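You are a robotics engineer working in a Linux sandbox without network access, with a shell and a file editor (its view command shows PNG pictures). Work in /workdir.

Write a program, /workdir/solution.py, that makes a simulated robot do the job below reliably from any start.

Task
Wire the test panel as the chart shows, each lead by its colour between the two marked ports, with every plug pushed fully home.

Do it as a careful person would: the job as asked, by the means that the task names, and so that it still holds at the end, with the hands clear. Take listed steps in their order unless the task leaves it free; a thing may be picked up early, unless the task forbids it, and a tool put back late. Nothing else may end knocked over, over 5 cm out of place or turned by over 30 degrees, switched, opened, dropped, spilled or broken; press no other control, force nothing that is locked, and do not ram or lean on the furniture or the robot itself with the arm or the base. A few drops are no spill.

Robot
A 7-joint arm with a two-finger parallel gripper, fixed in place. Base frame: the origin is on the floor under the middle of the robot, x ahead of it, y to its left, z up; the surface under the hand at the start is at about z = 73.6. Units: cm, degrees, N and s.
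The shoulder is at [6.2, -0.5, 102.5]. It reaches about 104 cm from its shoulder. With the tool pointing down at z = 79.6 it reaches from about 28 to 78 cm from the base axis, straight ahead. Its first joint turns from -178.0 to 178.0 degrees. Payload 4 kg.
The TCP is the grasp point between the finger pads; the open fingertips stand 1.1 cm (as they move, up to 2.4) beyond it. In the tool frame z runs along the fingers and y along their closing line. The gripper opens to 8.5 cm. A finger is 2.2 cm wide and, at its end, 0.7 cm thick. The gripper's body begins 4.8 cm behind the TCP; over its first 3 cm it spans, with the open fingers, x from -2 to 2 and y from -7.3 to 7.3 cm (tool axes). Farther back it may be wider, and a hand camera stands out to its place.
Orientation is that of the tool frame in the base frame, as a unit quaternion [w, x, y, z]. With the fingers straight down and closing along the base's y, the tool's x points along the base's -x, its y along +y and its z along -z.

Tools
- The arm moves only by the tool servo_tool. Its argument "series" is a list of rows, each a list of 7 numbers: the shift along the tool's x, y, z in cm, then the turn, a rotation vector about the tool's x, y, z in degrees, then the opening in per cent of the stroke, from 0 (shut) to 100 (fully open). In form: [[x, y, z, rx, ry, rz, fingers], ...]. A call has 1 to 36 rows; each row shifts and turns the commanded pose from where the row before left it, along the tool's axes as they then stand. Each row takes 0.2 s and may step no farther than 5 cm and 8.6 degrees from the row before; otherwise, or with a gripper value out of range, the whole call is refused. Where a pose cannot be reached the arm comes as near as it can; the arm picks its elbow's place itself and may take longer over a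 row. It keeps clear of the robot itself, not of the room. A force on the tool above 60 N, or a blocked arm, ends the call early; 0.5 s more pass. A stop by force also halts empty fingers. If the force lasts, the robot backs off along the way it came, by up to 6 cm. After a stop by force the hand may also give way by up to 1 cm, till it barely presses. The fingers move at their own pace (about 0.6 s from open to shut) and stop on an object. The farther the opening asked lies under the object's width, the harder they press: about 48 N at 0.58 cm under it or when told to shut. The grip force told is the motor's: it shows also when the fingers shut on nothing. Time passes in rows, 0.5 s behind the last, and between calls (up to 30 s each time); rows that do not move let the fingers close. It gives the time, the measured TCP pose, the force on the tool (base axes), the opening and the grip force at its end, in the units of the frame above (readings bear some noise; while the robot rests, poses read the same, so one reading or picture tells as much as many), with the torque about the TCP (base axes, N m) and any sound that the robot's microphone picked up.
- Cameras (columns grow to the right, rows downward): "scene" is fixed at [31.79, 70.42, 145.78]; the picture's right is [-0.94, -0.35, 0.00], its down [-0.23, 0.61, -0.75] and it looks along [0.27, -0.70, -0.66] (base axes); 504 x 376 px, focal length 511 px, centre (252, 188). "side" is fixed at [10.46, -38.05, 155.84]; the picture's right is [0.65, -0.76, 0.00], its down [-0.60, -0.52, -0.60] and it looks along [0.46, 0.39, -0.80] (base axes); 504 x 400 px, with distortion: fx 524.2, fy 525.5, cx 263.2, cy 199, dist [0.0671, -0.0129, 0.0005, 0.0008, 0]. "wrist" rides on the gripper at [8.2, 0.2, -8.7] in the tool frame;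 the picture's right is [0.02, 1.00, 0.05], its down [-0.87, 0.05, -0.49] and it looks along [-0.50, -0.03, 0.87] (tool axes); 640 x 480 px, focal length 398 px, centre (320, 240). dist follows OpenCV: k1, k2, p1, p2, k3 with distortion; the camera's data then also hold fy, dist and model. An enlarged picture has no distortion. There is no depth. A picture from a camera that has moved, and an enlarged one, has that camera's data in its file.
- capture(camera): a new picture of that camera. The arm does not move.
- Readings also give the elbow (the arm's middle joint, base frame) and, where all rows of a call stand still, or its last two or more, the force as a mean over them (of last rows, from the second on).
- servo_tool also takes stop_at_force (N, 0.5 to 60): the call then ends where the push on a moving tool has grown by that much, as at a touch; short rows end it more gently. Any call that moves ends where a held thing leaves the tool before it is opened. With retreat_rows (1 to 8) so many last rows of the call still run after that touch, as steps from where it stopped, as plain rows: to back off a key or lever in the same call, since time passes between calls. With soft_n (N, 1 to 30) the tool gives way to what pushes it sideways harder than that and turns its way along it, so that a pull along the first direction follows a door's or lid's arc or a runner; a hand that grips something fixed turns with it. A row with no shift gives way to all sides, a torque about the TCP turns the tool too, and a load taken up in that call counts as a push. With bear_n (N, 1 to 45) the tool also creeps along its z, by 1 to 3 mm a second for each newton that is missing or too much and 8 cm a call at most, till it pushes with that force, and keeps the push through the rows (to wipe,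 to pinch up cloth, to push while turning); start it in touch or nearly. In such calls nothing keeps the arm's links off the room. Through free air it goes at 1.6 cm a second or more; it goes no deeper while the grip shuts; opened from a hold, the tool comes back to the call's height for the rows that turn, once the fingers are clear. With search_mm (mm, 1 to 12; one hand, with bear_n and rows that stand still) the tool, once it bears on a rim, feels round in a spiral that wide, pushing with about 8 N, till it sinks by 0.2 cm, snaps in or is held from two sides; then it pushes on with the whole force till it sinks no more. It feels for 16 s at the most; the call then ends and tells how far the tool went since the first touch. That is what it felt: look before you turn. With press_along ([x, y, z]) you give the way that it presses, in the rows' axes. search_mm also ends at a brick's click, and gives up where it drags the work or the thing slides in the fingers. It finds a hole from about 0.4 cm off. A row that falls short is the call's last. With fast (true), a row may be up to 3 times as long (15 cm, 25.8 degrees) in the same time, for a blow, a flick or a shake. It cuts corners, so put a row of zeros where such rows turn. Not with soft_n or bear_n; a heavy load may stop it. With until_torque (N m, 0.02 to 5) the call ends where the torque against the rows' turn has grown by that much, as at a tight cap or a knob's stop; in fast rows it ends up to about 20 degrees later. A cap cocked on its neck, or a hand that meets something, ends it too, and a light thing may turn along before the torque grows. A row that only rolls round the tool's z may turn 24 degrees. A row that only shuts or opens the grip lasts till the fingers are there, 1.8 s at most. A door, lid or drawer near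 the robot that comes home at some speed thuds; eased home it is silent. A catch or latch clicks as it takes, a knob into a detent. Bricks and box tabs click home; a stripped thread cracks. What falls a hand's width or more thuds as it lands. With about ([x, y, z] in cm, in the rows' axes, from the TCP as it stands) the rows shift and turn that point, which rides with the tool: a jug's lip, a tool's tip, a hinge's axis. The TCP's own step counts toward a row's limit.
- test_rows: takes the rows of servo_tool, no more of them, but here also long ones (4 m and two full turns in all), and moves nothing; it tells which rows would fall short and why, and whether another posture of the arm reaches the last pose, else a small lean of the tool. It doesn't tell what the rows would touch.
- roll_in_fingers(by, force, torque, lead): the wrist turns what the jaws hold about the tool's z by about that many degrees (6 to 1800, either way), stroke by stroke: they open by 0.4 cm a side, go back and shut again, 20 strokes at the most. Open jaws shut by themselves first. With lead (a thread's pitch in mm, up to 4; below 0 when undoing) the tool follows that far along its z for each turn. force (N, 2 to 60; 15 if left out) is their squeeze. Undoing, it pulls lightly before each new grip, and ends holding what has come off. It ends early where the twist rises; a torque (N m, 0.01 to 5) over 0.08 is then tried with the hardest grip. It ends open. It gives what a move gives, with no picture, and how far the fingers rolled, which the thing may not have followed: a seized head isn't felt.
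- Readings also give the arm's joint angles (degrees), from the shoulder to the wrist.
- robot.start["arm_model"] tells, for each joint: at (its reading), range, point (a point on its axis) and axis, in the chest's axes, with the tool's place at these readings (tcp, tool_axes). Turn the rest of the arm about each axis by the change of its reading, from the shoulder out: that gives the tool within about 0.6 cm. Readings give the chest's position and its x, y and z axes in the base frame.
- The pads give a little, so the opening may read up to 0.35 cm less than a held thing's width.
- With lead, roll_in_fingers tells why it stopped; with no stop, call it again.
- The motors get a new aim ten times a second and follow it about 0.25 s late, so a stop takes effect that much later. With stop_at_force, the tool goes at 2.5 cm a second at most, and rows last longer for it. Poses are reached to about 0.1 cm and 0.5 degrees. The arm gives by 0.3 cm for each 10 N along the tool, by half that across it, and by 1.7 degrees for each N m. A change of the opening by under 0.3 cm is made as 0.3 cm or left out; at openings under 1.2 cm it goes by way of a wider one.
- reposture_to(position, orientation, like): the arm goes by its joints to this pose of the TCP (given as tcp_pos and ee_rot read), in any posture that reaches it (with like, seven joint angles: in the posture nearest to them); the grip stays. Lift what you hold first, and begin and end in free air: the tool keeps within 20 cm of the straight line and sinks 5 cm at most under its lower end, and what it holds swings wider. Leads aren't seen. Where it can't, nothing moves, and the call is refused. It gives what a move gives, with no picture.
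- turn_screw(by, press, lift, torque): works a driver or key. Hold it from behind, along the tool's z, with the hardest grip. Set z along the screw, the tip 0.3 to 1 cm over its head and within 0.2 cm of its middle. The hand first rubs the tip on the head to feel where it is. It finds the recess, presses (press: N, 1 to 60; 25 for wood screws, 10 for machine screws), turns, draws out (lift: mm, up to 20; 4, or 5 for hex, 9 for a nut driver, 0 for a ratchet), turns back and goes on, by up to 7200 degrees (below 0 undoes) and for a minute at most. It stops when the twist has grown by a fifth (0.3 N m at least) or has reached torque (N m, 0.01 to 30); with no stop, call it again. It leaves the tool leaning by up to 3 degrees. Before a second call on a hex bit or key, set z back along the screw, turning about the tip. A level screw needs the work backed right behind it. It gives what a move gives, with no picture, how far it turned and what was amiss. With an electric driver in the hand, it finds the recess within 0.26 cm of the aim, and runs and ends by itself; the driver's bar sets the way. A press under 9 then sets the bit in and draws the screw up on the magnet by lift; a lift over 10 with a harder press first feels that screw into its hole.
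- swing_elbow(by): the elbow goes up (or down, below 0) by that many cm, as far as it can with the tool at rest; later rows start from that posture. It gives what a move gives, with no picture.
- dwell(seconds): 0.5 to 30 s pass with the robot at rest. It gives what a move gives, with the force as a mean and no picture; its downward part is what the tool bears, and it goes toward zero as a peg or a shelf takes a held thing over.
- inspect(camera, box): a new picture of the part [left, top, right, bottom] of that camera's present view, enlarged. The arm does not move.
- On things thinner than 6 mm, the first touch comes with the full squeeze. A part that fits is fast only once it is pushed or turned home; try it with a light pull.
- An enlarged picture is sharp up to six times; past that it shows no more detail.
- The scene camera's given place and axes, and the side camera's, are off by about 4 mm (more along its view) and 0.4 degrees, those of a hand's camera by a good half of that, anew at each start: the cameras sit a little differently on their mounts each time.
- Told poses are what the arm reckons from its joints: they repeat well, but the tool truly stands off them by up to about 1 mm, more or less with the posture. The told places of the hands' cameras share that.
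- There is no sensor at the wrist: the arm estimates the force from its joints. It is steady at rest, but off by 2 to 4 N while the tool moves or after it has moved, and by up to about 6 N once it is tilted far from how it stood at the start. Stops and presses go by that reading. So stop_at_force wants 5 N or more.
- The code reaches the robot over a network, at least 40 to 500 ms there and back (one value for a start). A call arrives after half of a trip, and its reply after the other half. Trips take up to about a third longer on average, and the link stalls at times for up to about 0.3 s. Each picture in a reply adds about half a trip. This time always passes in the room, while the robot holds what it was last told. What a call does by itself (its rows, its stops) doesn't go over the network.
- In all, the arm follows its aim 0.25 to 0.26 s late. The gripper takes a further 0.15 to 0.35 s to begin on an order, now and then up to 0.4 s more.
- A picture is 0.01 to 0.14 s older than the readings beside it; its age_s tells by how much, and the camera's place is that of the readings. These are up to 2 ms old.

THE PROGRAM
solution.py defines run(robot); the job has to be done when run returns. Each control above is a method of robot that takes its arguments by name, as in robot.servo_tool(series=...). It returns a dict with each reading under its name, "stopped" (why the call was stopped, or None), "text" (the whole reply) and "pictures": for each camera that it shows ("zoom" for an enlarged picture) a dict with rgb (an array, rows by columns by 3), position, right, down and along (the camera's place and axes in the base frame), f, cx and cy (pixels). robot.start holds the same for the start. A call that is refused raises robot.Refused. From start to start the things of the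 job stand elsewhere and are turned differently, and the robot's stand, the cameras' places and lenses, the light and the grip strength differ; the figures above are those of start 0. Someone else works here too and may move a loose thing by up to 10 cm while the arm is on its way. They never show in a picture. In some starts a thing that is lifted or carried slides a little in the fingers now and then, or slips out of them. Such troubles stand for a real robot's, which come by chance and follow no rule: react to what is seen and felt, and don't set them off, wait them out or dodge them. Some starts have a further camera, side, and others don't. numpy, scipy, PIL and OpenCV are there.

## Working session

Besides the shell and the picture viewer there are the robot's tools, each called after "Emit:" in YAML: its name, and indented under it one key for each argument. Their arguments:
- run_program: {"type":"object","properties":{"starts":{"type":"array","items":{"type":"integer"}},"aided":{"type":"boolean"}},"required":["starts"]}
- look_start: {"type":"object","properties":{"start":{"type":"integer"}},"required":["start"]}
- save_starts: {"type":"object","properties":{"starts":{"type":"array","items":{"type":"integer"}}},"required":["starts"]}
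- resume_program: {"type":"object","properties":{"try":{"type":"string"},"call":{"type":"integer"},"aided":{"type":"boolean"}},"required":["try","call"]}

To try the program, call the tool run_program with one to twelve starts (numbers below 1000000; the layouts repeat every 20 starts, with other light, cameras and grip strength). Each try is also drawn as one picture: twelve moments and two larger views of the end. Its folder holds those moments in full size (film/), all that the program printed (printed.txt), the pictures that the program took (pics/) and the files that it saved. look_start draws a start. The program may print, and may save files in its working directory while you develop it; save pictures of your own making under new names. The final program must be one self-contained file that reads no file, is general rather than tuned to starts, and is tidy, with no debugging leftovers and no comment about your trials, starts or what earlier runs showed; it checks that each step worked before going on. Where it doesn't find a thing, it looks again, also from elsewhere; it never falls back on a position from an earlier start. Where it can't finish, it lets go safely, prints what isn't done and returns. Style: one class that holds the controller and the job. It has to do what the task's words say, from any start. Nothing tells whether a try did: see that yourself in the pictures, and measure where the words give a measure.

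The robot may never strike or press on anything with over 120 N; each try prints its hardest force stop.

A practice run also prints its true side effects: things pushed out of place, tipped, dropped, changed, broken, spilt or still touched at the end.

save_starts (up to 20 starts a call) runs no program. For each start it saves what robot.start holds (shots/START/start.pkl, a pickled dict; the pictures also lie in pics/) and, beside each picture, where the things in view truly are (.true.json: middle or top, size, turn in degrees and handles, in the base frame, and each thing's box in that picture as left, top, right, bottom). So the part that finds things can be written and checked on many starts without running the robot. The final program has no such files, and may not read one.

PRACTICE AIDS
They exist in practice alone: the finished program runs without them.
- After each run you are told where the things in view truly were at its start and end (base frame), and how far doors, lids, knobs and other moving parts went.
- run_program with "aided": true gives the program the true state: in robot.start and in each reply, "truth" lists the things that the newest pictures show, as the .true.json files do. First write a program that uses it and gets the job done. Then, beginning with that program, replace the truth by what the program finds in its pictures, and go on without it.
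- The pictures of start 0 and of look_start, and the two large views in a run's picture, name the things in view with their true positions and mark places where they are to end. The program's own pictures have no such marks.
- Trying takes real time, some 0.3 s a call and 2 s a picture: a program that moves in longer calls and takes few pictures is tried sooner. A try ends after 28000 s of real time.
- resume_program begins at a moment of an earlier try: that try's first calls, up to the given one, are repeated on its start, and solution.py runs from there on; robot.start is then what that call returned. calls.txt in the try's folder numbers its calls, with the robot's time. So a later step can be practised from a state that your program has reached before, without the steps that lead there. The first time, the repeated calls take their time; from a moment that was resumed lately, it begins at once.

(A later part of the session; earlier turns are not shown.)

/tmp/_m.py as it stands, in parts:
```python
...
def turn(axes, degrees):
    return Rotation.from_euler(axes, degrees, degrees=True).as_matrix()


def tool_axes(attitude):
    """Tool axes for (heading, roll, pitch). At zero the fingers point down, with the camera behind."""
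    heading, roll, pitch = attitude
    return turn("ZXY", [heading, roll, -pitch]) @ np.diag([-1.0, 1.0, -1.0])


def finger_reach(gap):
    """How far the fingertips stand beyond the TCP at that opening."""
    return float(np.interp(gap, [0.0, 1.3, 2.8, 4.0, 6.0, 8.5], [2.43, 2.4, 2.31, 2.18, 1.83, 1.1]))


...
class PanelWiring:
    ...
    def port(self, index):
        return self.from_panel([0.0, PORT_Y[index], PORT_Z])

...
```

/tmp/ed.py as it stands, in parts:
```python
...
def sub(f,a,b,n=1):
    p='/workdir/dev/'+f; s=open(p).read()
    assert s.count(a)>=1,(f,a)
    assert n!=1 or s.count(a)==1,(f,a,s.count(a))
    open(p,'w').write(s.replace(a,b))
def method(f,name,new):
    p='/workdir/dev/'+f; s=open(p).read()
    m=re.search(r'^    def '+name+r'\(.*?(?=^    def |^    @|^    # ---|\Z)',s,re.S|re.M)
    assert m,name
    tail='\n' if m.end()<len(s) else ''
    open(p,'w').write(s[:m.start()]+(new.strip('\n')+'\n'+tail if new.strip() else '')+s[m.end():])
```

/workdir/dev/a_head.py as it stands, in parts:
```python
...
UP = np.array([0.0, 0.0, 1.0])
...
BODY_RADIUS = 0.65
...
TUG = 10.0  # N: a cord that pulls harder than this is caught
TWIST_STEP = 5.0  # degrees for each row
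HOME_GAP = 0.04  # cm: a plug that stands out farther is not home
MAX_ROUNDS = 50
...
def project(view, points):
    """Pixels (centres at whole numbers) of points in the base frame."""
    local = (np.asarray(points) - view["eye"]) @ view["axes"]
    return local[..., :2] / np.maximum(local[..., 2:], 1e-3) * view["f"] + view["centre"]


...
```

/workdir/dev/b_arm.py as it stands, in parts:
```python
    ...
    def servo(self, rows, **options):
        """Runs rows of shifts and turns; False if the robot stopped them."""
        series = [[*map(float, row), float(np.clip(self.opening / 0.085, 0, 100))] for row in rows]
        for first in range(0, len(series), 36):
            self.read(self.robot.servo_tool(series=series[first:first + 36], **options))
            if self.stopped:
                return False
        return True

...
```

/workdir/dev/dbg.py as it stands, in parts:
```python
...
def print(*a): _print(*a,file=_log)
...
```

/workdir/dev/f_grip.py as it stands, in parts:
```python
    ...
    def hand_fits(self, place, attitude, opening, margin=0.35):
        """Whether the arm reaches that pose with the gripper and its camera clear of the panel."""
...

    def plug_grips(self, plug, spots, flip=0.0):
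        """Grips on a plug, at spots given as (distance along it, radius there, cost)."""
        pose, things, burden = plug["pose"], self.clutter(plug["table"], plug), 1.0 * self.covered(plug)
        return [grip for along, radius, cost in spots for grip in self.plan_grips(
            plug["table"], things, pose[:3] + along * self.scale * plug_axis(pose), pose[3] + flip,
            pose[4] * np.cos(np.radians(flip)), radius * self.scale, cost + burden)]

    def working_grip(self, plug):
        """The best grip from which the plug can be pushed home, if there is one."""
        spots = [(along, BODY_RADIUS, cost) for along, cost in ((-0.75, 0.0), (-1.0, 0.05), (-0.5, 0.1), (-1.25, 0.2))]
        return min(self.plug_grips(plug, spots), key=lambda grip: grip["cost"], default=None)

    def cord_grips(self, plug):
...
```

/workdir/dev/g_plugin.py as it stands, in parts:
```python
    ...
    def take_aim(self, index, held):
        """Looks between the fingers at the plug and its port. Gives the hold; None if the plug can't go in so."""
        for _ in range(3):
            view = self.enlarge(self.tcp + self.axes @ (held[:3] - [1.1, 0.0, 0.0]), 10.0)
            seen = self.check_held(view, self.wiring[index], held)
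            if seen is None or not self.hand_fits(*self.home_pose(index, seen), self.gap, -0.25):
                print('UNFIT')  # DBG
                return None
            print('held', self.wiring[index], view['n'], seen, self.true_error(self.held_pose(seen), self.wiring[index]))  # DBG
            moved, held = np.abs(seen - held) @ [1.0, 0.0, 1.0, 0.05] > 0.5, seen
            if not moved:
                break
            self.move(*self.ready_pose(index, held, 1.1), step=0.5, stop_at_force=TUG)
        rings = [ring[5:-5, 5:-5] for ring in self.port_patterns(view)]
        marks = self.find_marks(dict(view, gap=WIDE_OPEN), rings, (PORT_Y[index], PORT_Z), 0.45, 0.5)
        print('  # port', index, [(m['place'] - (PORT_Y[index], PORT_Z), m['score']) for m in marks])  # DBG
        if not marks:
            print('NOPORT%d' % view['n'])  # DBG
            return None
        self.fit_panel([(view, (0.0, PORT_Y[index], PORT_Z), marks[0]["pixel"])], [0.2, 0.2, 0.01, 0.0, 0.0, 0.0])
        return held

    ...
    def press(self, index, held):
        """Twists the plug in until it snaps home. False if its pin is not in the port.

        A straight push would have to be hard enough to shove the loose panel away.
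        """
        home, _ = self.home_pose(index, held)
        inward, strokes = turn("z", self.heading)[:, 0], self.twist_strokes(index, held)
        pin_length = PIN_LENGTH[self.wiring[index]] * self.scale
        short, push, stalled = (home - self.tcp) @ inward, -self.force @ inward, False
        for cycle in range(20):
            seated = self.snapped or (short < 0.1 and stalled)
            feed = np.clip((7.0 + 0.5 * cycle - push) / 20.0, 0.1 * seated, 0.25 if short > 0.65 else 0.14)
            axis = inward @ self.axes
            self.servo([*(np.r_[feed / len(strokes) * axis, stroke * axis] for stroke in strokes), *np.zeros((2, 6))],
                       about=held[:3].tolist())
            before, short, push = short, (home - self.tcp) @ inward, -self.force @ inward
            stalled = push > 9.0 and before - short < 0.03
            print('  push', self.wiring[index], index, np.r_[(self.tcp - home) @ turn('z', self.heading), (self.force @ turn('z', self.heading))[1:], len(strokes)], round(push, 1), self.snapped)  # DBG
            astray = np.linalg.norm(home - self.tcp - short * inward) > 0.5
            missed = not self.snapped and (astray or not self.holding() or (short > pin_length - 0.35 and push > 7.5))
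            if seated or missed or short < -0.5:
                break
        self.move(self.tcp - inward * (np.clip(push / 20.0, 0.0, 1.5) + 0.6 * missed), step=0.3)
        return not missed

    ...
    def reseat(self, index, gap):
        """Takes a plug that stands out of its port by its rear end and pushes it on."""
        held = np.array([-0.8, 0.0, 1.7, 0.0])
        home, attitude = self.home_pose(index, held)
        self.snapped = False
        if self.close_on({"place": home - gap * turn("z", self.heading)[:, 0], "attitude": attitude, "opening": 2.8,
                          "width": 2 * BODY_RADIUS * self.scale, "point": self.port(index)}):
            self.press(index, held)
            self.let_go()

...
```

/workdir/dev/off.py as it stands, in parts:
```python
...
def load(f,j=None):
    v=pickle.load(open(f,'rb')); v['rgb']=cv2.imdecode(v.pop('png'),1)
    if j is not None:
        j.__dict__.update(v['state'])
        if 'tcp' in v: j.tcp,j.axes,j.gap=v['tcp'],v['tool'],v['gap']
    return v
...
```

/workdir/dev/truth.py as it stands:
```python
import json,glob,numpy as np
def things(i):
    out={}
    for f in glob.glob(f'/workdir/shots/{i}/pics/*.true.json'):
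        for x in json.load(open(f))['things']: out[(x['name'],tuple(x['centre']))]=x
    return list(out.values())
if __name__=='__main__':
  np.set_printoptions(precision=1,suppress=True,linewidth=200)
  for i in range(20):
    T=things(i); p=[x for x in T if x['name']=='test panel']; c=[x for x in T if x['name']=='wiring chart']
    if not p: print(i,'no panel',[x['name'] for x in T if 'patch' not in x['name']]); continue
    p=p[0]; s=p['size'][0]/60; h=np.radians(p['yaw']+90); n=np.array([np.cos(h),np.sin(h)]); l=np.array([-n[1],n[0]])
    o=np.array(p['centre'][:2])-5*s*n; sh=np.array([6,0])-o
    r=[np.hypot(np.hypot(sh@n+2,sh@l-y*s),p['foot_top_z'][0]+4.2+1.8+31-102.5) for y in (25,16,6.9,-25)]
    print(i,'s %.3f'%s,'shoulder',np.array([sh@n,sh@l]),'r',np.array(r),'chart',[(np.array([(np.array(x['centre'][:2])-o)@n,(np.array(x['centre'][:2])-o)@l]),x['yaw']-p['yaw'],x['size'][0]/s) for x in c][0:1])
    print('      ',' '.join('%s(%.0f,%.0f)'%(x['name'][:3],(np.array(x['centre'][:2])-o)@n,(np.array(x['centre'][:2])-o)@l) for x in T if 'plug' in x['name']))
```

```bash
cd /workdir && cat > dev/clear.py <<'E'
import re,sys,glob
from off import *
def hull(gap):
    tip,half=finger_reach(gap),gap/2
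    sec=np.array([(1.1,half+0.7,tip),(1.1,half+1.4,tip-1.4),(1.35,half+2.2,tip-3.9),(1.95,half+2.2,tip-4.0),(1.95,half+2.2,tip-6),(2.0,max(4,half+3),-7.8),(3.75,3.75,-7.9)])
    edge=np.concatenate([np.linspace(a,b,15) for a,b in zip(sec,sec[1:])])
    return np.concatenate([edge*[e,s,1] for e in(-1,0,1) for s in(-1,1)])
for d in sys.argv[1:]:
    views={int(f[-7:-4]):pickle.load(open(f,'rb'))['state'] for f in glob.glob(d+'/v[0-9]*.pkl')}
    st=None;out=[];best=None;cur=None;mx=0
    for l in open(d+'/log.txt'):
        m=re.match(r'  view (\d+)',l)
        if m: st=dict(views[int(m.group(1))]) if int(m.group(1))>11 else None
        m=re.match(r'track .* True \[(.*)\] (\S+)',l)
        if m and st:
            dv=np.array(m.group(1).split(),float); st['origin']=st['origin']+dv; st['heading']+=float(m.group(2))
            if cur is not None: mv=abs(dv[0])+abs(float(m.group(2)))*0.3; out.append('p%s:%.0fN%s'%(cur,mx,'(MOVED%.1f)'%mv if mv>0.17 else '')); cur=None;mx=0
        m=re.match(r'  push \w+ (\d) \[.*\] (\S+)',l)
        if m: cur=m.group(1); mx=max(mx,float(m.group(2)))
        m=re.match(r'  \. t(\S+) \[(.*?)\] \[(.*?)\] F \[.*?\] gap (\S+)',l)
        if m and st:
            tcp,att=(np.array(m.group(k).split(),float) for k in(2,3))
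            p=(tcp+hull(float(m.group(4)))@tool_axes(att).T-st['origin'])@turn('z',st['heading']); s=st['scale']
            top=np.where(np.abs(p[:,1])<10*s,8.5,7.0)*s
            dist=np.max([-p[:,0],p[:,2]-top,np.abs(p[:,1])-30*s],axis=0).min()
            if dist<0.6: best=min(dist,best if best is not None else 9)
            elif best is not None and dist>2:
                if best<0.1 or cur is None: out.append('%s%.2f'%('' if cur else 'G',best))
                best=None
    print(d[5:],*out)
E
./py dev/clear.py runs/013_* runs/014_* runs/015_*
```

```text
013_start0 -0.20 p5:7N p6:8N p6:10N -0.12 p2:8N p1:7N -0.07 p4:10N p7:10N p3:8N -0.18 p0:10N
013_start10
013_start12 0.09 p2:4N 0.07 p1:3N p3:4N p0:6N -0.16 p5:9N p6:7N p4:3N p7:10N
013_start13 -0.15 p2:8N p1:8N -0.26 p5:7N p6:11N -0.15 p3:7N -0.22 p0:6N -0.43 p4:9N p7:8N -0.04 p5:5N
013_start14 0.08 p2:7N p1:7N 0.06 p5:10N p6:7N p3:6N p0:6N 0.02 p4:8N p7:8N
013_start17 -0.08 p2:7N -0.07 p1:6N -0.08 p3:6N -0.09 p0:4N -0.12 p5:11N p6:7N -0.11 p4:7N p7:6N
013_start3 -0.13 p2:10N p1:11N p3:10N -0.12 p0:9N -0.23 p4:9N p7:8N 0.09 p5:7N p6:8N
013_start8 0.09 p2:7N -0.10 p1:6N p3:7N 0.08 p0:9N 0.05 p4:9N -0.11 p5:9N p6:9N p7:8N
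014_start10 p2:9N p1:7N p5:7N p6:8N p3:10N 0.01 p0:9N p4:8N p7:8N
014_start22 p2:10N 0.08 p1:10N -0.05 p5:12N p6:8N p3:8N p0:7N 0.05 p4:10N p7:9N
014_start24 -0.12 p2:12N p1:10N 0.04 p5:8N p6:6N 0.06 p3:7N 0.07 p0:4N -0.01 p4:10N p7:9N
014_start29 0.01 p2:5N p1:4N 0.05 p4:10N p7:7N -0.08 p5:8N p6:5N 0.02 p3:8N p0:7N
014_start35 -0.04 p2:9N p1:9N p5:7N p6:10N -0.10 p3:7N -0.48 p0:5N(MOVED0.2) -0.02 p4:6N p7:4N(MOVED0.6)
014_start36 p2:9N p1:9N p5:10N p6:7N p3:9N p0:10N p4:9N p7:12N
014_start38 -0.14 p2:10N p1:12N -0.09 p5:11N p6:7N p3:6N -0.01 p0:7N -0.14 p4:7N p7:8N
014_start39 -0.20 p5:6N p6:7N -0.08 p2:9N p1:5N -0.26 p4:5N p7:7N -0.07 p3:8N p0:5N
014_start41 p2:3N -0.13 p1:7N -0.46 p3:6N p0:3N -0.07 p5:4N p6:5N -0.05 p4:8N p7:11N
014_start45 0.07 p3:6N p0:6N -0.18 p2:8N p1:9N -0.13 p4:9N p7:9N p5:11N p6:11N p5:11N
014_start46 0.01 p2:8N p1:8N 0.07 p3:7N p5:7N p6:10N -0.08 p0:7N 0.10 p4:12N p7:9N -0.18 p3:8N
014_start51 -0.18 p2:8N p1:4N -0.09 p3:8N -0.14 p0:8N -0.11 p4:8N p7:6N p5:6N p6:8N
015_start41 0.03 p2:4N -0.13 p1:7N -0.50 p3:6N -0.28 p0:4N -0.17 p5:4N p6:4N -0.03 p4:5N -0.07 p7:4N(MOVED0.8) 0.05 p7:4N(MOVED0.8) p7:4N(MOVED0.6) p7:4N(MOVED0.3)
015_start45 -0.42 p3:8N -0.37 p0:2N(MOVED1.1) -0.46 p0:2N(MOVED1.1) -0.19 p0:4N(MOVED1.1) -0.37 p2:6N(MOVED1.2) -0.04 p2:8N(MOVED0.3) -0.15 p1:10N p5:10N -0.38 p0:2N(MOVED1.1) -0.36 p4:8N(MOVED0.4) p7:5N(MOVED0.8) 0.00 p7:6N(MOVED0.6) p7:7N(MOVED0.7) p6:8N(MOVED0.8) 0.10 p6:8N(MOVED0.7) 0.05 p6:8N(MOVED0.3) p0:7N 0.07 p7:6N(MOVED0.7) 0.08 p7:6N(MOVED0.6)
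015_start46 p2:10N p1:8N 0.04 p3:9N 0.09 p0:6N p4:9N p7:7N p5:7N p6:7N
015_start60 -0.04 p5:11N p6:11N -0.10 p2:9N -0.00 p1:9N 0.01 p3:7N 0.05 p0:10N 0.07 p4:8N p7:8N
015_start63 0.04 p2:11N p1:11N -0.09 p5:9N p6:9N 0.06 p4:10N p7:10N 0.04 p3:10N 0.05 p0:9N
015_start67 p2:9N 0.05 p1:10N p5:9N p6:9N p3:9N p0:9N -0.06 p4:11N p7:10N
015_start68 p2:5N p1:10N -0.00 p5:9N p6:4N -0.01 p4:5N p7:11N p3:4N 0.10 p0:7N
015_start72 p2:7N p1:8N p3:7N p0:7N p4:7N p7:8N p5:7N p6:9N
015_start73 -0.19 p3:6N
015_start74 p2:8N 0.08 p1:8N -0.04 p5:11N p6:7N 0.08 p3:9N 0.05 p0:7N p4:8N p7:9N
015_start77 -0.05 p2:11N -0.13 p1:11N -0.12 p3:8N -0.03 p0:7N -0.31 p5:10N p6:13N 0.05 p4:8N p7:9N
015_start79 -0.17 p5:10N p6:9N 0.01 p2:9N p1:6N -0.06 p4:10N p7:7N -0.51 p3:8N p0:6N
```

```bash
cd /workdir && grep -h "# port" runs/01[345]_*/log.txt | grep -o "array(\[[^]]*\]" | tr -d 'array([],' | awk '{a=($1<0?-$1:$1); b=($2<0?-$2:$2); print a, b}' | python3 -c "
import sys,numpy as np
a=np.loadtxt(sys.stdin); print(len(a), np.percentile(a,[50,90,99,100],axis=0))"
cat > dev/e1.py <<'E'
from ed import *
sub('a_head.py','TWIST_STEP = 5.0  # degrees for each row\n','')
sub('b_arm.py','''        series = [[*map''','''        rows = np.diff(np.cumsum(rows, axis=0).round(2), axis=0, prepend=0.0)  # the robot takes steps of 0.01
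        series = [[*map''')
sub('f_grip.py','def plug_grips(self, plug, spots, flip=0.0):','def plug_grips(self, plug, spots, flip=0.0, lean=0.0):')
sub('f_grip.py','pose[4] * np.cos(np.radians(flip)), radius','pose[4] * np.cos(np.radians(flip)) + lean, radius')
method('f_grip.py','working_grip','''    def working_grip(self, plug):
        """The best grip from which the plug can be pushed home with the hand clear of the panel, if there is one."""
        spots = [(along, BODY_RADIUS, cost) for along, cost in ((-1.0, 0.0), (-0.75, 0.08), (-1.25, 0.15))]
        return min(self.plug_grips(plug, spots, lean=4.5), key=lambda grip: grip["cost"], default=None)
''')
sub('g_plugin.py','self.gap, -0.25):','self.gap, 0.05):')
sub('g_plugin.py','''        if not marks:
            print('NOPORT%d' % view['n'])  # DBG
            return None
''','''        if not marks:
            in_picture = project(view, self.port(index) + 0.85 * UP)[1] < len(view["rgb"]) - 1
            print(('NOPORT%d' if in_picture else 'BLIND%d') % view['n'])  # DBG
            return None if in_picture else held
''')
sub('g_plugin.py','''0.1 * seated, 0.25 if short > 0.65 else 0.14)
''','''0.1 * seated, 0.25 if short > 0.65 else 0.18)
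            if not self.hand_fits(self.tcp + feed * inward - 1.5 * UP, self.attitude, self.gap, -0.1):
                print('NEAR')  # DBG
                break
''')
sub('g_plugin.py','''-self.force @ inward, False
''','''-self.force @ inward, False
        missed = False
''')
sub('g_plugin.py','held = np.array([-0.8, 0.0, 1.7, 0.0])','held = np.array([-0.9, 0.0, 1.75, -10.0])')
E
cd dev && ../py e1.py; cd ..; cat dev/ed.py; grep -n "NOPORT\|UNFIT" dev/brief.py br2
```

```text
247 [[0.015   0.018  ]
 [0.046   0.0464 ]
 [0.09634 0.11562]
 [0.133   0.136  ]]
import re,sys
def sub(f,a,b,n=1):
    p='/workdir/dev/'+f; s=open(p).read()
    assert s.count(a)>=1,(f,a)
    assert n!=1 or s.count(a)==1,(f,a,s.count(a))
    open(p,'w').write(s.replace(a,b))
def method(f,name,new):
    p='/workdir/dev/'+f; s=open(p).read()
    m=re.search(r'^    def '+name+r'\(.*?(?=^    def |^    @|^    # ---|\Z)',s,re.S|re.M)
    assert m,name
    tail='\n' if m.end()<len(s) else ''
    open(p,'w').write(s[:m.start()]+(new.strip('\n')+'\n'+tail if new.strip() else '')+s[m.end():])
```

```bash
cd /workdir && ./mk full && grep -n "isupper\|[A-Z]\]" dev/brief.py | head -5; sed -n '/def press/,/def insert/p' dev/g_plugin.py | grep -v DBG
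```

```text
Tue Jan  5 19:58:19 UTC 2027
    def press(self, index, held):
        """Twists the plug in until it snaps home. False if its pin is not in the port.

        A straight push would have to be hard enough to shove the loose panel away.
        """
        home, _ = self.home_pose(index, held)
        inward, strokes = turn("z", self.heading)[:, 0], self.twist_strokes(index, held)
        pin_length = PIN_LENGTH[self.wiring[index]] * self.scale
        short, push, stalled = (home - self.tcp) @ inward, -self.force @ inward, False
        missed = False
        for cycle in range(20):
            seated = self.snapped or (short < 0.1 and stalled)
            feed = np.clip((7.0 + 0.5 * cycle - push) / 20.0, 0.1 * seated, 0.25 if short > 0.65 else 0.18)
            if not self.hand_fits(self.tcp + feed * inward - 1.5 * UP, self.attitude, self.gap, -0.1):
                break
            axis = inward @ self.axes
            self.servo([*(np.r_[feed / len(strokes) * axis, stroke * axis] for stroke in strokes), *np.zeros((2, 6))],
                       about=held[:3].tolist())
            before, short, push = short, (home - self.tcp) @ inward, -self.force @ inward
            stalled = push > 9.0 and before - short < 0.03
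            astray = np.linalg.norm(home - self.tcp - short * inward) > 0.5
            missed = not self.snapped and (astray or not self.holding() or (short > pin_length - 0.35 and push > 7.5))
            if seated or missed or short < -0.5:
                break
        self.move(self.tcp - inward * (np.clip(push / 20.0, 0.0, 1.5) + 0.6 * missed), step=0.3)
        return not missed

    def insert(self, index, held):
```

Emit:
run_program:
  starts: [73,45,100,101,102,103,104,106,107,109,115,116]

```text
start 73: the program ran to its end; ended at 751 s after 337 calls; force stops 0; side effects: none; picture: runs/027_start73/film.png
truly, at the start (base frame, cm): black patch lead middle [42.7, -2.2, 74.4]; black patch plug middle [37.0, 10.3, 74.7], turned -165.0 degrees; black patch plug middle [40.9, 11.3, 74.7], turned -165.0 degrees; white patch lead middle [62.2, -4.3, 74.5]; white patch plug middle [57.1, 1.0, 74.7], turned -165.0 degrees; white patch plug middle [64.5, 7.5, 74.8], turned 169.0 degrees; red patch lead middle [51.5, 25.7, 75.2]; red patch plug middle [45.4, 20.4, 74.7], turned 180.0 degrees; red patch plug middle [43.1, 23.4, 74.7], turned -66.0 degrees; blue patch lead middle [51.6, -7.8, 74.5]; blue patch plug middle [36.3, -2.2, 74.7], turned -119.0 degrees; blue patch plug middle [47.9, 4.4, 74.7], turned -99.0 degrees
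truly, at the end (base frame, cm): black patch lead middle [49.1, 37.7, 75.3]; black patch plug middle [58.7, 51.6, 77.8], turned 100.0 degrees; black patch plug middle [62.8, 30.9, 77.8], turned 98.0 degrees; white patch lead middle [54.1, 36.6, 76.6]; white patch plug middle [62.2, 35.1, 77.8], turned 100.0 degrees; white patch plug middle [60.5, 43.5, 77.8], turned 102.0 degrees; red patch lead middle [58.9, 17.3, 76.4]; red patch plug middle [64.7, 22.5, 77.8], turned -76.0 degrees; red patch plug middle [66.4, 14.1, 77.8], turned 101.0 degrees; blue patch lead middle [59.2, 13.1, 75.5]; blue patch plug middle [68.1, 5.9, 77.8], turned 102.0 degrees; blue patch plug middle [63.9, 26.7, 77.8], turned 100.0 degrees; test panel middle [69.8, 30.1, 78.1], turned -79.0 degrees

start 45: the program ran to its end; ended at 943 s after 320 calls; force stops 0; side effects: none; picture: runs/027_start45/film.png
truly, at the start (base frame, cm): black patch lead middle [45.5, -16.2, 73.5]; black patch plug middle [44.5, -4.6, 73.8], turned -172.0 degrees; black patch plug middle [51.6, -1.8, 73.8], turned 166.0 degrees; white patch lead middle [49.8, -21.7, 73.5]; white patch plug middle [51.6, -11.7, 73.8], turned 154.0 degrees; white patch plug middle [54.6, -13.9, 73.8], turned 155.0 degrees; red patch lead middle [53.2, 3.1, 73.6]; red patch plug middle [46.6, 7.7, 73.8], turned -140.0 degrees; red patch plug middle [44.0, 6.7, 73.8], turned -121.0 degrees; blue patch lead middle [34.4, -9.9, 73.5]; blue patch plug middle [32.6, 1.3, 73.8], turned -155.0 degrees; blue patch plug middle [39.1, 4.2, 73.8], turned 127.0 degrees; test panel middle [72.1, 7.8, 77.6], turned -99.0 degrees
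truly, at the end (base frame, cm): black patch lead middle [55.3, 25.8, 74.6]; black patch plug middle [69.1, 35.1, 77.3], turned 9.0 degrees; black patch plug middle [65.2, 11.5, 77.3], turned 77.0 degrees; white patch lead middle [61.6, 24.3, 76.4]; white patch plug middle [67.8, 25.7, 77.3], turned -99.0 degrees; white patch plug middle [66.2, 16.2, 77.3], turned 80.0 degrees; red patch lead middle [55.7, -3.0, 76.7]; red patch plug middle [62.2, -7.6, 77.3], turned -99.0 degrees; red patch plug middle [63.8, 1.8, 77.3], turned -100.0 degrees; blue patch lead middle [51.2, -5.2, 74.5]; blue patch plug middle [64.6, 6.6, 77.3], turned 80.0 degrees; blue patch plug middle [60.7, -17.0, 77.4], turned 86.0 degrees; test panel middle [72.2, 7.8, 77.6], turned -99.0 degrees

start 100: the program ran to its end; ended at 883 s after 325 calls; force stops 0; side effects: none; picture: runs/027_start100/film.png
truly, at the start (base frame, cm): black patch lead middle [57.7, -6.9, 74.1]; black patch plug middle [51.8, 5.1, 74.3], turned 10.0 degrees; black patch plug middle [58.7, 5.2, 74.3], turned -20.0 degrees; white patch lead middle [54.4, -16.0, 74.0]; white patch plug middle [52.6, -6.0, 74.3], turned -167.0 degrees; white patch plug middle [61.5, -8.7, 74.3], turned 145.0 degrees; red patch lead middle [55.2, 14.8, 74.0]; red patch plug middle [46.7, 19.9, 74.3], turned -132.0 degrees; red patch plug middle [49.1, 21.6, 74.3], turned -130.0 degrees; blue patch lead middle [38.1, -9.5, 73.9]; blue patch plug middle [35.7, 6.3, 74.3], turned 174.0 degrees; blue patch plug middle [45.9, 2.0, 74.3], turned 172.0 degrees; test panel middle [74.6, 11.2, 78.1], turned -96.0 degrees
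truly, at the end (base frame, cm): black patch lead middle [61.6, 19.9, 76.4]; black patch plug middle [70.0, 38.0, 77.8], turned -99.0 degrees; black patch plug middle [67.6, 14.4, 77.8], turned -97.0 degrees; white patch lead middle [62.3, 26.0, 75.7]; white patch plug middle [68.3, 19.1, 77.8], turned 84.0 degrees; white patch plug middle [69.3, 28.6, 77.8], turned 84.0 degrees; red patch lead middle [59.7, 3.0, 76.3]; red patch plug middle [65.9, -4.7, 77.8], turned -90.0 degrees; red patch plug middle [66.8, 4.8, 77.8], turned 84.0 degrees; blue patch lead middle [56.3, -4.2, 76.4]; blue patch plug middle [64.9, -14.1, 77.8], turned 84.0 degrees; blue patch plug middle [67.3, 9.6, 77.8], turned 82.0 degrees; test panel middle [74.8, 11.2, 78.1], turned -96.0 degrees

start 101: the program ran to its end; ended at 770 s after 309 calls; force stops 0; side effects: none; picture: runs/027_start101/film.png
truly, at the start (base frame, cm): black patch lead middle [50.5, 14.7, 75.3]; black patch plug middle [45.4, 27.3, 75.5], turned -168.0 degrees; black patch plug middle [49.7, 28.4, 75.7], turned -159.0 degrees; white patch lead middle [61.8, 6.9, 75.2]; white patch plug middle [55.4, 14.0, 75.5], turned -150.0 degrees; white patch plug middle [59.0, 15.9, 75.6], turned -157.0 degrees; red patch lead middle [48.0, 26.2, 75.2]; red patch plug middle [41.2, 28.3, 75.5], turned -133.0 degrees; red patch plug middle [39.8, 31.3, 75.5], turned 49.0 degrees; blue patch lead middle [41.2, 1.3, 75.2]; blue patch plug middle [31.9, 9.7, 75.5], turned -152.0 degrees; blue patch plug middle [32.0, 13.1, 75.5], turned -136.0 degrees; test panel middle [64.9, 39.9, 79.0], turned -79.0 degrees
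truly, at the end (base frame, cm): black patch lead middle [43.8, 48.9, 76.3]; black patch plug middle [53.5, 62.1, 78.7], turned 101.0 degrees; black patch plug middle [57.8, 40.7, 78.7], turned 99.0 degrees; white patch lead middle [48.4, 47.3, 77.3]; white patch plug middle [57.1, 45.1, 78.7], turned 101.0 degrees; white patch plug middle [55.4, 53.7, 78.7], turned 101.0 degrees; red patch lead middle [54.1, 25.6, 77.1]; red patch plug middle [59.7, 32.1, 78.7], turned 96.0 degrees; red patch plug middle [61.4, 23.5, 78.7], turned 101.0 degrees; blue patch lead middle [53.9, 22.0, 76.2]; blue patch plug middle [58.9, 36.4, 78.7], turned 101.0 degrees; blue patch plug middle [63.1, 15.0, 78.7], turned 102.0 degrees; test panel middle [64.9, 39.9, 79.0], turned -79.0 degrees

start 102: the program ran to its end; ended at 888 s after 334 calls; force stops 0; side effects: none; picture: runs/027_start102/film.png
truly, at the start (base frame, cm): black patch lead middle [47.6, -2.5, 73.8]; black patch plug middle [46.2, 7.8, 74.2], turned 163.0 degrees; black patch plug middle [56.5, 11.2, 74.1], turned 146.0 degrees; white patch lead middle [58.2, -8.1, 73.9]; white patch plug middle [59.0, 2.2, 74.1], turned 174.0 degrees; white patch plug middle [64.2, -0.8, 74.1], turned 149.0 degrees; red patch lead middle [60.3, 20.2, 74.0]; red patch plug middle [50.5, 16.5, 74.1], turned -80.0 degrees; red patch plug middle [51.4, 21.6, 74.1], turned -85.0 degrees; blue patch lead middle [34.8, -10.7, 73.9]; blue patch plug middle [33.8, -5.6, 74.1], turned -99.0 degrees; blue patch plug middle [35.0, 4.6, 74.2], turned -17.0 degrees; test panel middle [76.3, 16.0, 78.0], turned -101.0 degrees
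truly, at the end (base frame, cm): black patch lead middle [62.2, 33.6, 74.9]; black patch plug middle [69.4, 19.8, 77.7], turned 76.0 degrees; black patch plug middle [74.1, 43.2, 77.7], turned 79.0 degrees; white patch lead middle [63.9, 31.4, 75.8]; white patch plug middle [70.6, 24.5, 77.7], turned 78.0 degrees; white patch plug middle [72.5, 33.9, 77.7], turned 79.0 degrees; red patch lead middle [59.4, 5.4, 76.2]; red patch plug middle [67.8, 10.2, 77.7], turned 79.0 degrees; red patch plug middle [65.9, 0.8, 77.7], turned 79.0 degrees; blue patch lead middle [59.0, -0.6, 75.2]; blue patch plug middle [64.1, -8.5, 77.7], turned -109.0 degrees; blue patch plug middle [68.7, 15.0, 77.7], turned -98.0 degrees; test panel middle [76.3, 16.0, 78.0], turned -101.0 degrees

start 103: the program ran to its end; ended at 811 s after 294 calls; force stops 0; side effects: none; picture: runs/027_start103/film.png
truly, at the start (base frame, cm): black patch lead middle [60.7, 10.2, 75.2]; black patch plug middle [53.4, 21.8, 75.6], turned -157.0 degrees; black patch plug middle [57.1, 23.4, 75.6], turned -157.0 degrees; white patch lead middle [56.6, 6.7, 76.1]; white patch plug middle [51.2, 15.7, 75.6], turned 171.0 degrees; white patch plug middle [63.0, 15.3, 75.6], turned 163.0 degrees; red patch lead middle [48.3, 29.9, 75.8]; red patch plug middle [41.0, 21.9, 75.6], turned -62.0 degrees; red patch plug middle [39.9, 30.0, 75.6], turned -38.0 degrees; blue patch lead middle [38.4, 3.8, 75.4]; blue patch plug middle [34.3, 17.1, 75.6], turned -163.0 degrees; blue patch plug middle [39.7, 16.9, 75.7], turned 171.0 degrees
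truly, at the end (base frame, cm): black patch lead middle [49.1, 46.3, 76.3]; black patch plug middle [61.8, 37.9, 78.8], turned 97.0 degrees; black patch plug middle [57.5, 59.7, 78.8], turned 101.0 degrees; white patch lead middle [52.2, 44.3, 77.6]; white patch plug middle [61.1, 42.3, 78.8], turned 99.0 degrees; white patch plug middle [59.4, 51.1, 78.9], turned 101.0 degrees; red patch lead middle [59.3, 22.4, 76.7]; red patch plug middle [63.7, 29.0, 78.9], turned 101.0 degrees; red patch plug middle [65.4, 20.3, 78.9], turned 102.0 degrees; blue patch lead middle [58.9, 17.0, 76.9]; blue patch plug middle [67.1, 11.6, 78.9], turned 103.0 degrees; blue patch plug middle [62.9, 33.5, 78.8], turned 101.0 degrees; test panel middle [69.1, 37.0, 79.1], turned -79.0 degrees

start 104: the program ran to its end; ended at 652 s after 277 calls; force stops 0; side effects: none; picture: runs/027_start104/film.png
truly, at the start (base frame, cm): black patch lead middle [43.2, -1.9, 73.7]; black patch plug middle [44.2, 11.9, 73.9], turned 166.0 degrees; black patch plug middle [48.1, 10.9, 73.9], turned 166.0 degrees; white patch lead middle [65.4, 4.3, 73.8]; white patch plug middle [59.8, 11.3, 73.9], turned -173.0 degrees; white patch plug middle [67.6, 15.2, 74.0], turned 170.0 degrees; red patch lead middle [56.0, 21.6, 73.9]; red patch plug middle [49.1, 15.9, 74.0], turned -52.0 degrees; red patch plug middle [45.5, 23.1, 74.1], turned -88.0 degrees; blue patch lead middle [50.1, -12.6, 73.7]; blue patch plug middle [42.9, 0.3, 73.9], turned -168.0 degrees; blue patch plug middle [50.5, -1.4, 73.9], turned 149.0 degrees
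truly, at the end (base frame, cm): black patch lead middle [56.2, 36.5, 74.7]; black patch plug middle [67.9, 26.7, 77.2], turned 95.0 degrees; black patch plug middle [65.2, 48.9, 77.2], turned 97.0 degrees; white patch lead middle [59.1, 35.0, 75.6]; white patch plug middle [67.6, 31.3, 77.2], turned 96.0 degrees; white patch plug middle [66.5, 40.2, 77.3], turned 97.0 degrees; red patch lead middle [65.0, 11.4, 75.3]; red patch plug middle [69.2, 17.7, 77.3], turned 97.0 degrees; red patch plug middle [70.3, 8.8, 77.3], turned 97.0 degrees; blue patch lead middle [65.4, 5.6, 75.1]; blue patch plug middle [71.4, 0.0, 77.3], turned 97.0 degrees; blue patch plug middle [68.7, 22.2, 77.2], turned 91.0 degrees; test panel middle [75.2, 25.3, 77.6], turned -83.0 degrees

start 106: the program ran to its end; ended at 761 s after 330 calls; force stops 0; side effects: none; picture: runs/027_start106/film.png
truly, at the start (base frame, cm): black patch lead middle [51.1, -15.3, 74.7]; black patch plug middle [55.1, -2.1, 74.9], turned 152.0 degrees; black patch plug middle [58.7, -3.9, 74.9], turned 153.0 degrees; white patch lead middle [45.7, -14.8, 74.8]; white patch plug middle [41.9, -5.5, 74.9], turned -175.0 degrees; white patch plug middle [49.4, -5.5, 74.9], turned 180.0 degrees; red patch lead middle [52.6, 2.4, 75.2]; red patch plug middle [42.8, 3.5, 74.9], turned -122.0 degrees; red patch plug middle [44.5, 5.7, 74.9], turned -101.0 degrees; blue patch lead middle [33.5, -25.1, 74.6]; blue patch plug middle [30.3, -12.4, 74.9], turned -179.0 degrees; blue patch plug middle [32.1, -10.7, 74.9], turned -162.0 degrees; test panel middle [72.3, 2.8, 78.6], turned -102.0 degrees
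truly, at the end (base frame, cm): black patch lead middle [60.4, 20.5, 76.5]; black patch plug middle [70.8, 29.1, 78.3], turned -102.0 degrees; black patch plug middle [65.9, 6.6, 78.3], turned 74.0 degrees; white patch lead middle [59.4, 17.2, 76.3]; white patch plug middle [69.1, 20.2, 78.3], turned 77.0 degrees; white patch plug middle [67.1, 11.2, 78.3], turned 77.0 degrees; red patch lead middle [57.4, -7.5, 76.1]; red patch plug middle [64.1, -2.5, 78.3], turned 77.0 degrees; red patch plug middle [62.1, -11.6, 78.4], turned 78.0 degrees; blue patch lead middle [50.5, -7.3, 75.7]; blue patch plug middle [65.1, 2.0, 78.3], turned 77.0 degrees; blue patch plug middle [60.1, -20.5, 78.3], turned 77.0 degrees; test panel middle [72.4, 2.8, 78.6], turned -102.0 degrees

start 107: the program ran to its end; ended at 814 s after 308 calls; force stops 0; side effects: none; picture: runs/027_start107/film.png
truly, at the start (base frame, cm): black patch lead middle [53.4, -7.6, 73.8]; black patch plug middle [48.4, 7.9, 74.1], turned -164.0 degrees; black patch plug middle [54.8, 3.4, 74.1], turned -156.0 degrees; white patch lead middle [63.3, -11.5, 74.2]; white patch plug middle [63.8, -7.0, 74.1], turned 134.0 degrees; white patch plug middle [68.7, -0.2, 74.1], turned 159.0 degrees; red patch lead middle [52.6, 25.3, 74.2]; red patch plug middle [47.3, 16.9, 74.1], turned -52.0 degrees; red patch plug middle [44.8, 20.2, 74.1], turned -53.0 degrees; blue patch lead middle [45.6, -8.2, 73.8]; blue patch plug middle [39.4, 4.0, 74.1], turned 134.0 degrees; blue patch plug middle [43.6, 1.4, 74.1], turned -107.0 degrees
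truly, at the end (base frame, cm): black patch lead middle [53.7, 32.8, 75.0]; black patch plug middle [64.0, 46.1, 77.7], turned 96.0 degrees; black patch plug middle [67.4, 22.3, 77.7], turned 96.0 degrees; white patch lead middle [59.0, 29.4, 76.3]; white patch plug middle [66.9, 27.2, 77.7], turned 96.0 degrees; white patch plug middle [65.6, 36.7, 77.7], turned 98.0 degrees; red patch lead middle [63.0, 5.2, 76.4]; red patch plug middle [68.9, 12.7, 77.7], turned 98.0 degrees; red patch plug middle [70.3, 3.2, 77.7], turned 98.0 degrees; blue patch lead middle [64.1, -0.5, 75.6]; blue patch plug middle [68.3, 17.5, 77.7], turned 95.0 degrees; blue patch plug middle [71.6, -6.3, 77.7], turned 99.0 degrees; test panel middle [75.2, 20.9, 78.0], turned -82.0 degrees

start 109: the program ran to its end; ended at 771 s after 318 calls; force stops 0; side effects: none; picture: runs/027_start109/film.png
truly, at the start (base frame, cm): black patch lead middle [42.5, 1.6, 74.3]; black patch plug middle [43.2, 15.4, 74.6], turned 163.0 degrees; black patch plug middle [46.1, 12.6, 74.6], turned -150.0 degrees; white patch lead middle [63.7, 4.8, 74.4]; white patch plug middle [55.5, 8.9, 74.6], turned 42.0 degrees; white patch plug middle [60.1, 15.0, 74.6], turned -137.0 degrees; red patch lead middle [57.8, 26.7, 75.0]; red patch plug middle [48.3, 22.5, 74.6], turned -101.0 degrees; red patch plug middle [49.0, 30.4, 74.6], turned -83.0 degrees; blue patch lead middle [36.9, -2.5, 74.4]; blue patch plug middle [39.2, 11.0, 74.6], turned 167.0 degrees; blue patch plug middle [43.2, 10.4, 74.6], turned 169.0 degrees
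truly, at the end (base frame, cm): black patch lead middle [61.5, 30.5, 76.3]; black patch plug middle [69.4, 21.8, 78.1], turned 83.0 degrees; black patch plug middle [71.5, 45.0, 78.1], turned 85.0 degrees; white patch lead middle [62.3, 31.8, 76.1]; white patch plug middle [70.0, 26.5, 78.1], turned -92.0 degrees; white patch plug middle [70.9, 35.8, 78.1], turned 85.0 degrees; red patch lead middle [61.4, 8.9, 76.4]; red patch plug middle [68.8, 12.4, 78.1], turned 83.0 degrees; red patch plug middle [67.9, 3.1, 78.1], turned -95.0 degrees; blue patch lead middle [59.3, 11.5, 75.6]; blue patch plug middle [69.2, 17.1, 78.1], turned 84.0 degrees; blue patch plug middle [67.1, -6.1, 78.1], turned 84.0 degrees; test panel middle [76.5, 18.8, 78.4], turned -95.0 degrees

start 115: the program ran to its end; ended at 1024 s after 423 calls; force stops 0; side effects: none; picture: runs/027_start115/film.png
truly, at the start (base frame, cm): black patch lead middle [57.8, -11.1, 73.9]; black patch plug middle [58.8, -2.0, 74.3], turned 164.0 degrees; black patch plug middle [66.3, 2.7, 74.2], turned 141.0 degrees; white patch lead middle [61.2, -24.9, 74.4]; white patch plug middle [58.3, -15.6, 74.3], turned -168.0 degrees; white patch plug middle [62.7, -15.3, 74.3], turned -176.0 degrees; red patch lead middle [58.4, 8.2, 74.0]; red patch plug middle [48.8, 6.1, 74.2], turned -99.0 degrees; red patch plug middle [50.0, 14.9, 74.3], turned -125.0 degrees; blue patch lead middle [50.0, -14.7, 74.0]; blue patch plug middle [50.3, 0.1, 74.2], turned 153.0 degrees; blue patch plug middle [49.8, -4.7, 74.3], turned -34.0 degrees; test panel middle [77.3, 7.5, 78.0], turned -93.0 degrees
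truly, at the end (base frame, cm): black patch lead middle [57.3, 20.5, 77.0]; black patch plug middle [62.0, 13.3, 77.7], turned -104.0 degrees; black patch plug middle [68.8, 35.5, 77.7], turned -107.0 degrees; white patch lead middle [58.7, 23.0, 75.5]; white patch plug middle [66.3, 26.7, 77.7], turned -107.0 degrees; white patch plug middle [63.6, 17.7, 77.7], turned 72.0 degrees; red patch lead middle [50.7, 0.6, 76.3]; red patch plug middle [56.7, -4.7, 77.7], turned 72.0 degrees; red patch plug middle [59.4, 4.2, 77.7], turned 73.0 degrees; blue patch lead middle [53.6, 5.9, 78.0]; blue patch plug middle [60.8, 8.7, 77.7], turned 50.0 degrees; blue patch plug middle [54.0, -13.5, 77.7], turned 71.0 degrees; test panel middle [68.3, 8.9, 78.0], turned -107.0 degrees

start 116: the program ran to its end; ended at 677 s after 281 calls; force stops 0; side effects: none; picture: runs/027_start116/film.png
truly, at the start (base frame, cm): black patch lead middle [52.7, -8.1, 74.1]; black patch plug middle [46.8, 3.7, 74.1], turned -171.0 degrees; black patch plug middle [49.7, 5.3, 74.1], turned 173.0 degrees; white patch lead middle [55.4, -8.1, 74.3]; white patch plug middle [60.3, 1.6, 74.1], turned 144.0 degrees; white patch plug middle [63.7, -4.4, 74.1], turned 145.0 degrees; red patch lead middle [60.0, 8.3, 74.1]; red patch plug middle [50.0, 9.4, 74.1], turned -104.0 degrees; red patch plug middle [52.3, 13.8, 74.1], turned -108.0 degrees; blue patch lead middle [37.3, -12.6, 73.7]; blue patch plug middle [40.5, 3.0, 74.1], turned 165.0 degrees; blue patch plug middle [42.7, -2.1, 74.1], turned 151.0 degrees; test panel middle [78.1, 6.9, 78.0], turned -102.0 degrees
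truly, at the end (base frame, cm): black patch lead middle [72.5, 29.4, 77.9]; black patch plug middle [71.3, 10.9, 77.6], turned 76.0 degrees; black patch plug middle [76.5, 34.5, 77.6], turned 78.0 degrees; white patch lead middle [65.6, 22.7, 76.1]; white patch plug middle [72.6, 15.6, 77.6], turned 77.0 degrees; white patch plug middle [74.7, 25.1, 77.6], turned 78.0 degrees; red patch lead middle [60.8, -2.7, 75.8]; red patch plug middle [67.4, -8.3, 77.6], turned 77.0 degrees; red patch plug middle [69.4, 1.2, 77.6], turned 77.0 degrees; blue patch lead middle [58.3, -8.6, 76.7]; blue patch plug middle [65.3, -17.6, 77.6], turned 77.0 degrees; blue patch plug middle [70.5, 6.0, 77.6], turned 76.0 degrees; test panel middle [78.2, 6.8, 78.0], turned -102.0 degrees
```

```bash
cd /workdir; ./br2 runs/027_* | cut -c1-330; ./py dev/clear.py runs/027_*
```

```text
##### runs/027_start100
 survey 43 0.027 chart8
r0 c20 v13: s8 ex-red P(5 n10 max9) ok5
ok6 ok2 r3 c124 v30: s1 ex-white G(0.5,0.1) P(1 n7 max9) ok1
ok4 ok7 r6 c228 v48: s2 ex-black shift [ -5. -11.] 10 covered G(0.5,-0.0)
ok3 ok0 ALLOK
##### runs/027_start101
 survey 45 0.031 chart8
ok2 r1 c52 v19: s1 ex-white shift [-5.  4.] 1
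r2 c68 v22: s1 ex-white G(0.4,0.0) P(1 n5 max6) ok1
ok3 ok0 ok5 ok6 ok4 ok7 ALLOK
##### runs/027_start102
 survey 42 0.012 chart8
ok2 r1 c55 v19: s1 ex-white shift [-7.  8.] 2
r2 c71 v22: s1 ex-white shift [4. 2.] 2
ok1 ok5 ok6 ok3 ok0 ok4 r9 c281 v57: s1 ex-blue P(7 n10 max11 end0.4 snap) ok7
ALLOK
##### runs/027_start103
 survey 43 0.015 chart8
ok2 r1 c53 v19: s1 ex-white G(0.4,0.0) P(1 n6 max6) ok1
ok3 ok0 ok5 ok6 ok4 ok7 ALLOK
##### runs/027_start104
 survey 46 0.017 chart8
ok2 ok1 ok5 ok6 ok3 ok0 ok4 r7 c229 v51: s1 ex-blue G(0.4,-0.0) P(7 n5 max7) ok7
ALLOK
##### runs/027_start106
 survey 40 0.021 chart8
ok2 ok1 ok3 r3 c124 v36: s1 ex-black SLID39 [-0.   0.   0.1  5.7] P(0 n5 max4) ok0
r4 c153 v41: s4 ex-red shift [4. 3.] 3
ok5 ok6 ok4 r8 c264 v61: s1 ex-blue shift [-1. -5.] 3 covered
ok7 ALLOK
##### runs/027_start107
 survey 41 0.020 chart8
ok2 ok1 ok5 ok6 ok3 ok0 ok4 r7 c242 v51: s1 ex-blue shift [-2.  5.] 0
ok7 ALLOK
##### runs/027_start109
 survey 43 0.018 chart8
ok2 ok1 ok4 r3 c114 v30: s1 ex-blue shift [9. 1.] 2
ok7 ok5 r6 c192 v44: s1 ex-red shift [-5. -6.] 6 covered
ok6 ok3 ok0 ALLOK
##### runs/027_start115
 survey 42 0.031 POSTURE chart8
ok2 r1 c55 v19: s1 ex-white G(0.4,0.0) SLID22 [-0.  0. -0.  4.] P(1 n7 max7) ok1
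ok5 ok6 ok4 ok7 r6 c215 v46: s2 ex-black shift [-8. -5.] 8 covered G(0.4,-0.1)
ok3 r8 c265 v55: s1 ex-black ok3 DRAW 64 shift [-10.   9.] 9 covered G(0.5,-0.0)
r9 c293 v64: s1 ex-black ok3 DRAW 92 shift [-13.  -1.] 3 covered G(0.4,0.0)
r10 c315 v69: HEARD:thud s2 ex-black FAIL 1.32 None T! T! T! T! T(-0.5,0.0,-2.5) gap0=0.71/0.1
r11 c356 v81: s1 ex-black shift [-7. -0.] 3
ok0 ALLOK
##### runs/027_start116
 survey 45 0.042 chart8
ok2 r1 c50 v19: s1 ex-white G(0.4,0.1) P(1 n8 max9) ok1
ok5 ok6 ok3 ok0 ok4 ok7 ALLOK
##### runs/027_start45
 survey 41 0.014 chart8
ok3 ok0 ok2 r3 c122 v30: s1 ex-white shift [-2. 12.] 1
r4 c138 v33: s1 ex-white G(0.8,0.1) P(1 n7 max8) ok1
ok5 ok6 ok4 r8 c267 v54: s1 ex-blue SLID57 [-0.2 -0.   0.   6.9] P(7 n8 max8) ok7
ALLOK
##### runs/027_start73
 survey 41 0.011 chart8
r0 c20 v13: s7 ex-white SLID20 [-0.1 -0.  -0.1  5.2] BLIND20 P(2 n3 max3) NEAR ok2
r1 c55 v22: s1 ex-white BLIND25 P(1 n3 max6) ok1
r2 c82 v27: s5 ex-red BLIND34 P(5 n7 max7) ok5
r3 c121 v36: s1 ex-red BLIND39 P(6 n8 max9) ok6
r4 c153 v41: s3 ex-black BLIND48 P(3 n4 max7) ok3
r5 c189 v50: s1 ex-black BLIND61 P(0 n6 max6) ok0
r6 c235 v63: s1 ex-blue BLIND70 P(4 n5 max6) ok4
r7 c273 v72: s1 ex-blue BLIND83 P(7 n5 max5) ok7
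ALLOK
027_start100 p5:9N p6:10N p2:9N p1:9N p4:10N p7:9N p3:10N p0:8N
027_start101 p2:6N p1:6N p3:6N p0:4N p5:3N p6:6N p4:7N p7:5N
027_start102 p2:9N p1:8N p5:9N p6:8N p3:8N p0:7N p4:8N p7:11N
027_start103 p2:8N p1:6N p3:6N p0:6N p5:7N p6:7N p4:7N p7:8N
027_start104 p2:6N p1:5N p5:10N p6:7N p3:6N p0:7N p4:7N p7:7N
027_start106 p2:9N p1:8N p3:6N p0:4N p5:7N p6:8N p4:6N p7:7N
027_start107 p2:7N p1:7N p5:8N p6:7N p3:7N p0:4N p4:8N p7:7N
027_start109 p2:6N p1:8N p4:8N p7:8N p5:8N p6:8N p3:7N p0:8N
027_start115 p2:8N p1:7N p5:8N p6:7N p4:7N p7:7N p3:9N p0:6N
027_start116 p2:6N p1:9N p5:6N p6:9N p3:3N p0:6N p4:10N p7:6N
027_start45 p3:7N p0:7N p2:8N p1:8N p5:8N p6:8N p4:9N p7:8N
027_start73 0.05 p2:3N p1:6N p5:7N p6:9N p3:7N p0:6N p4:6N p7:5N
```

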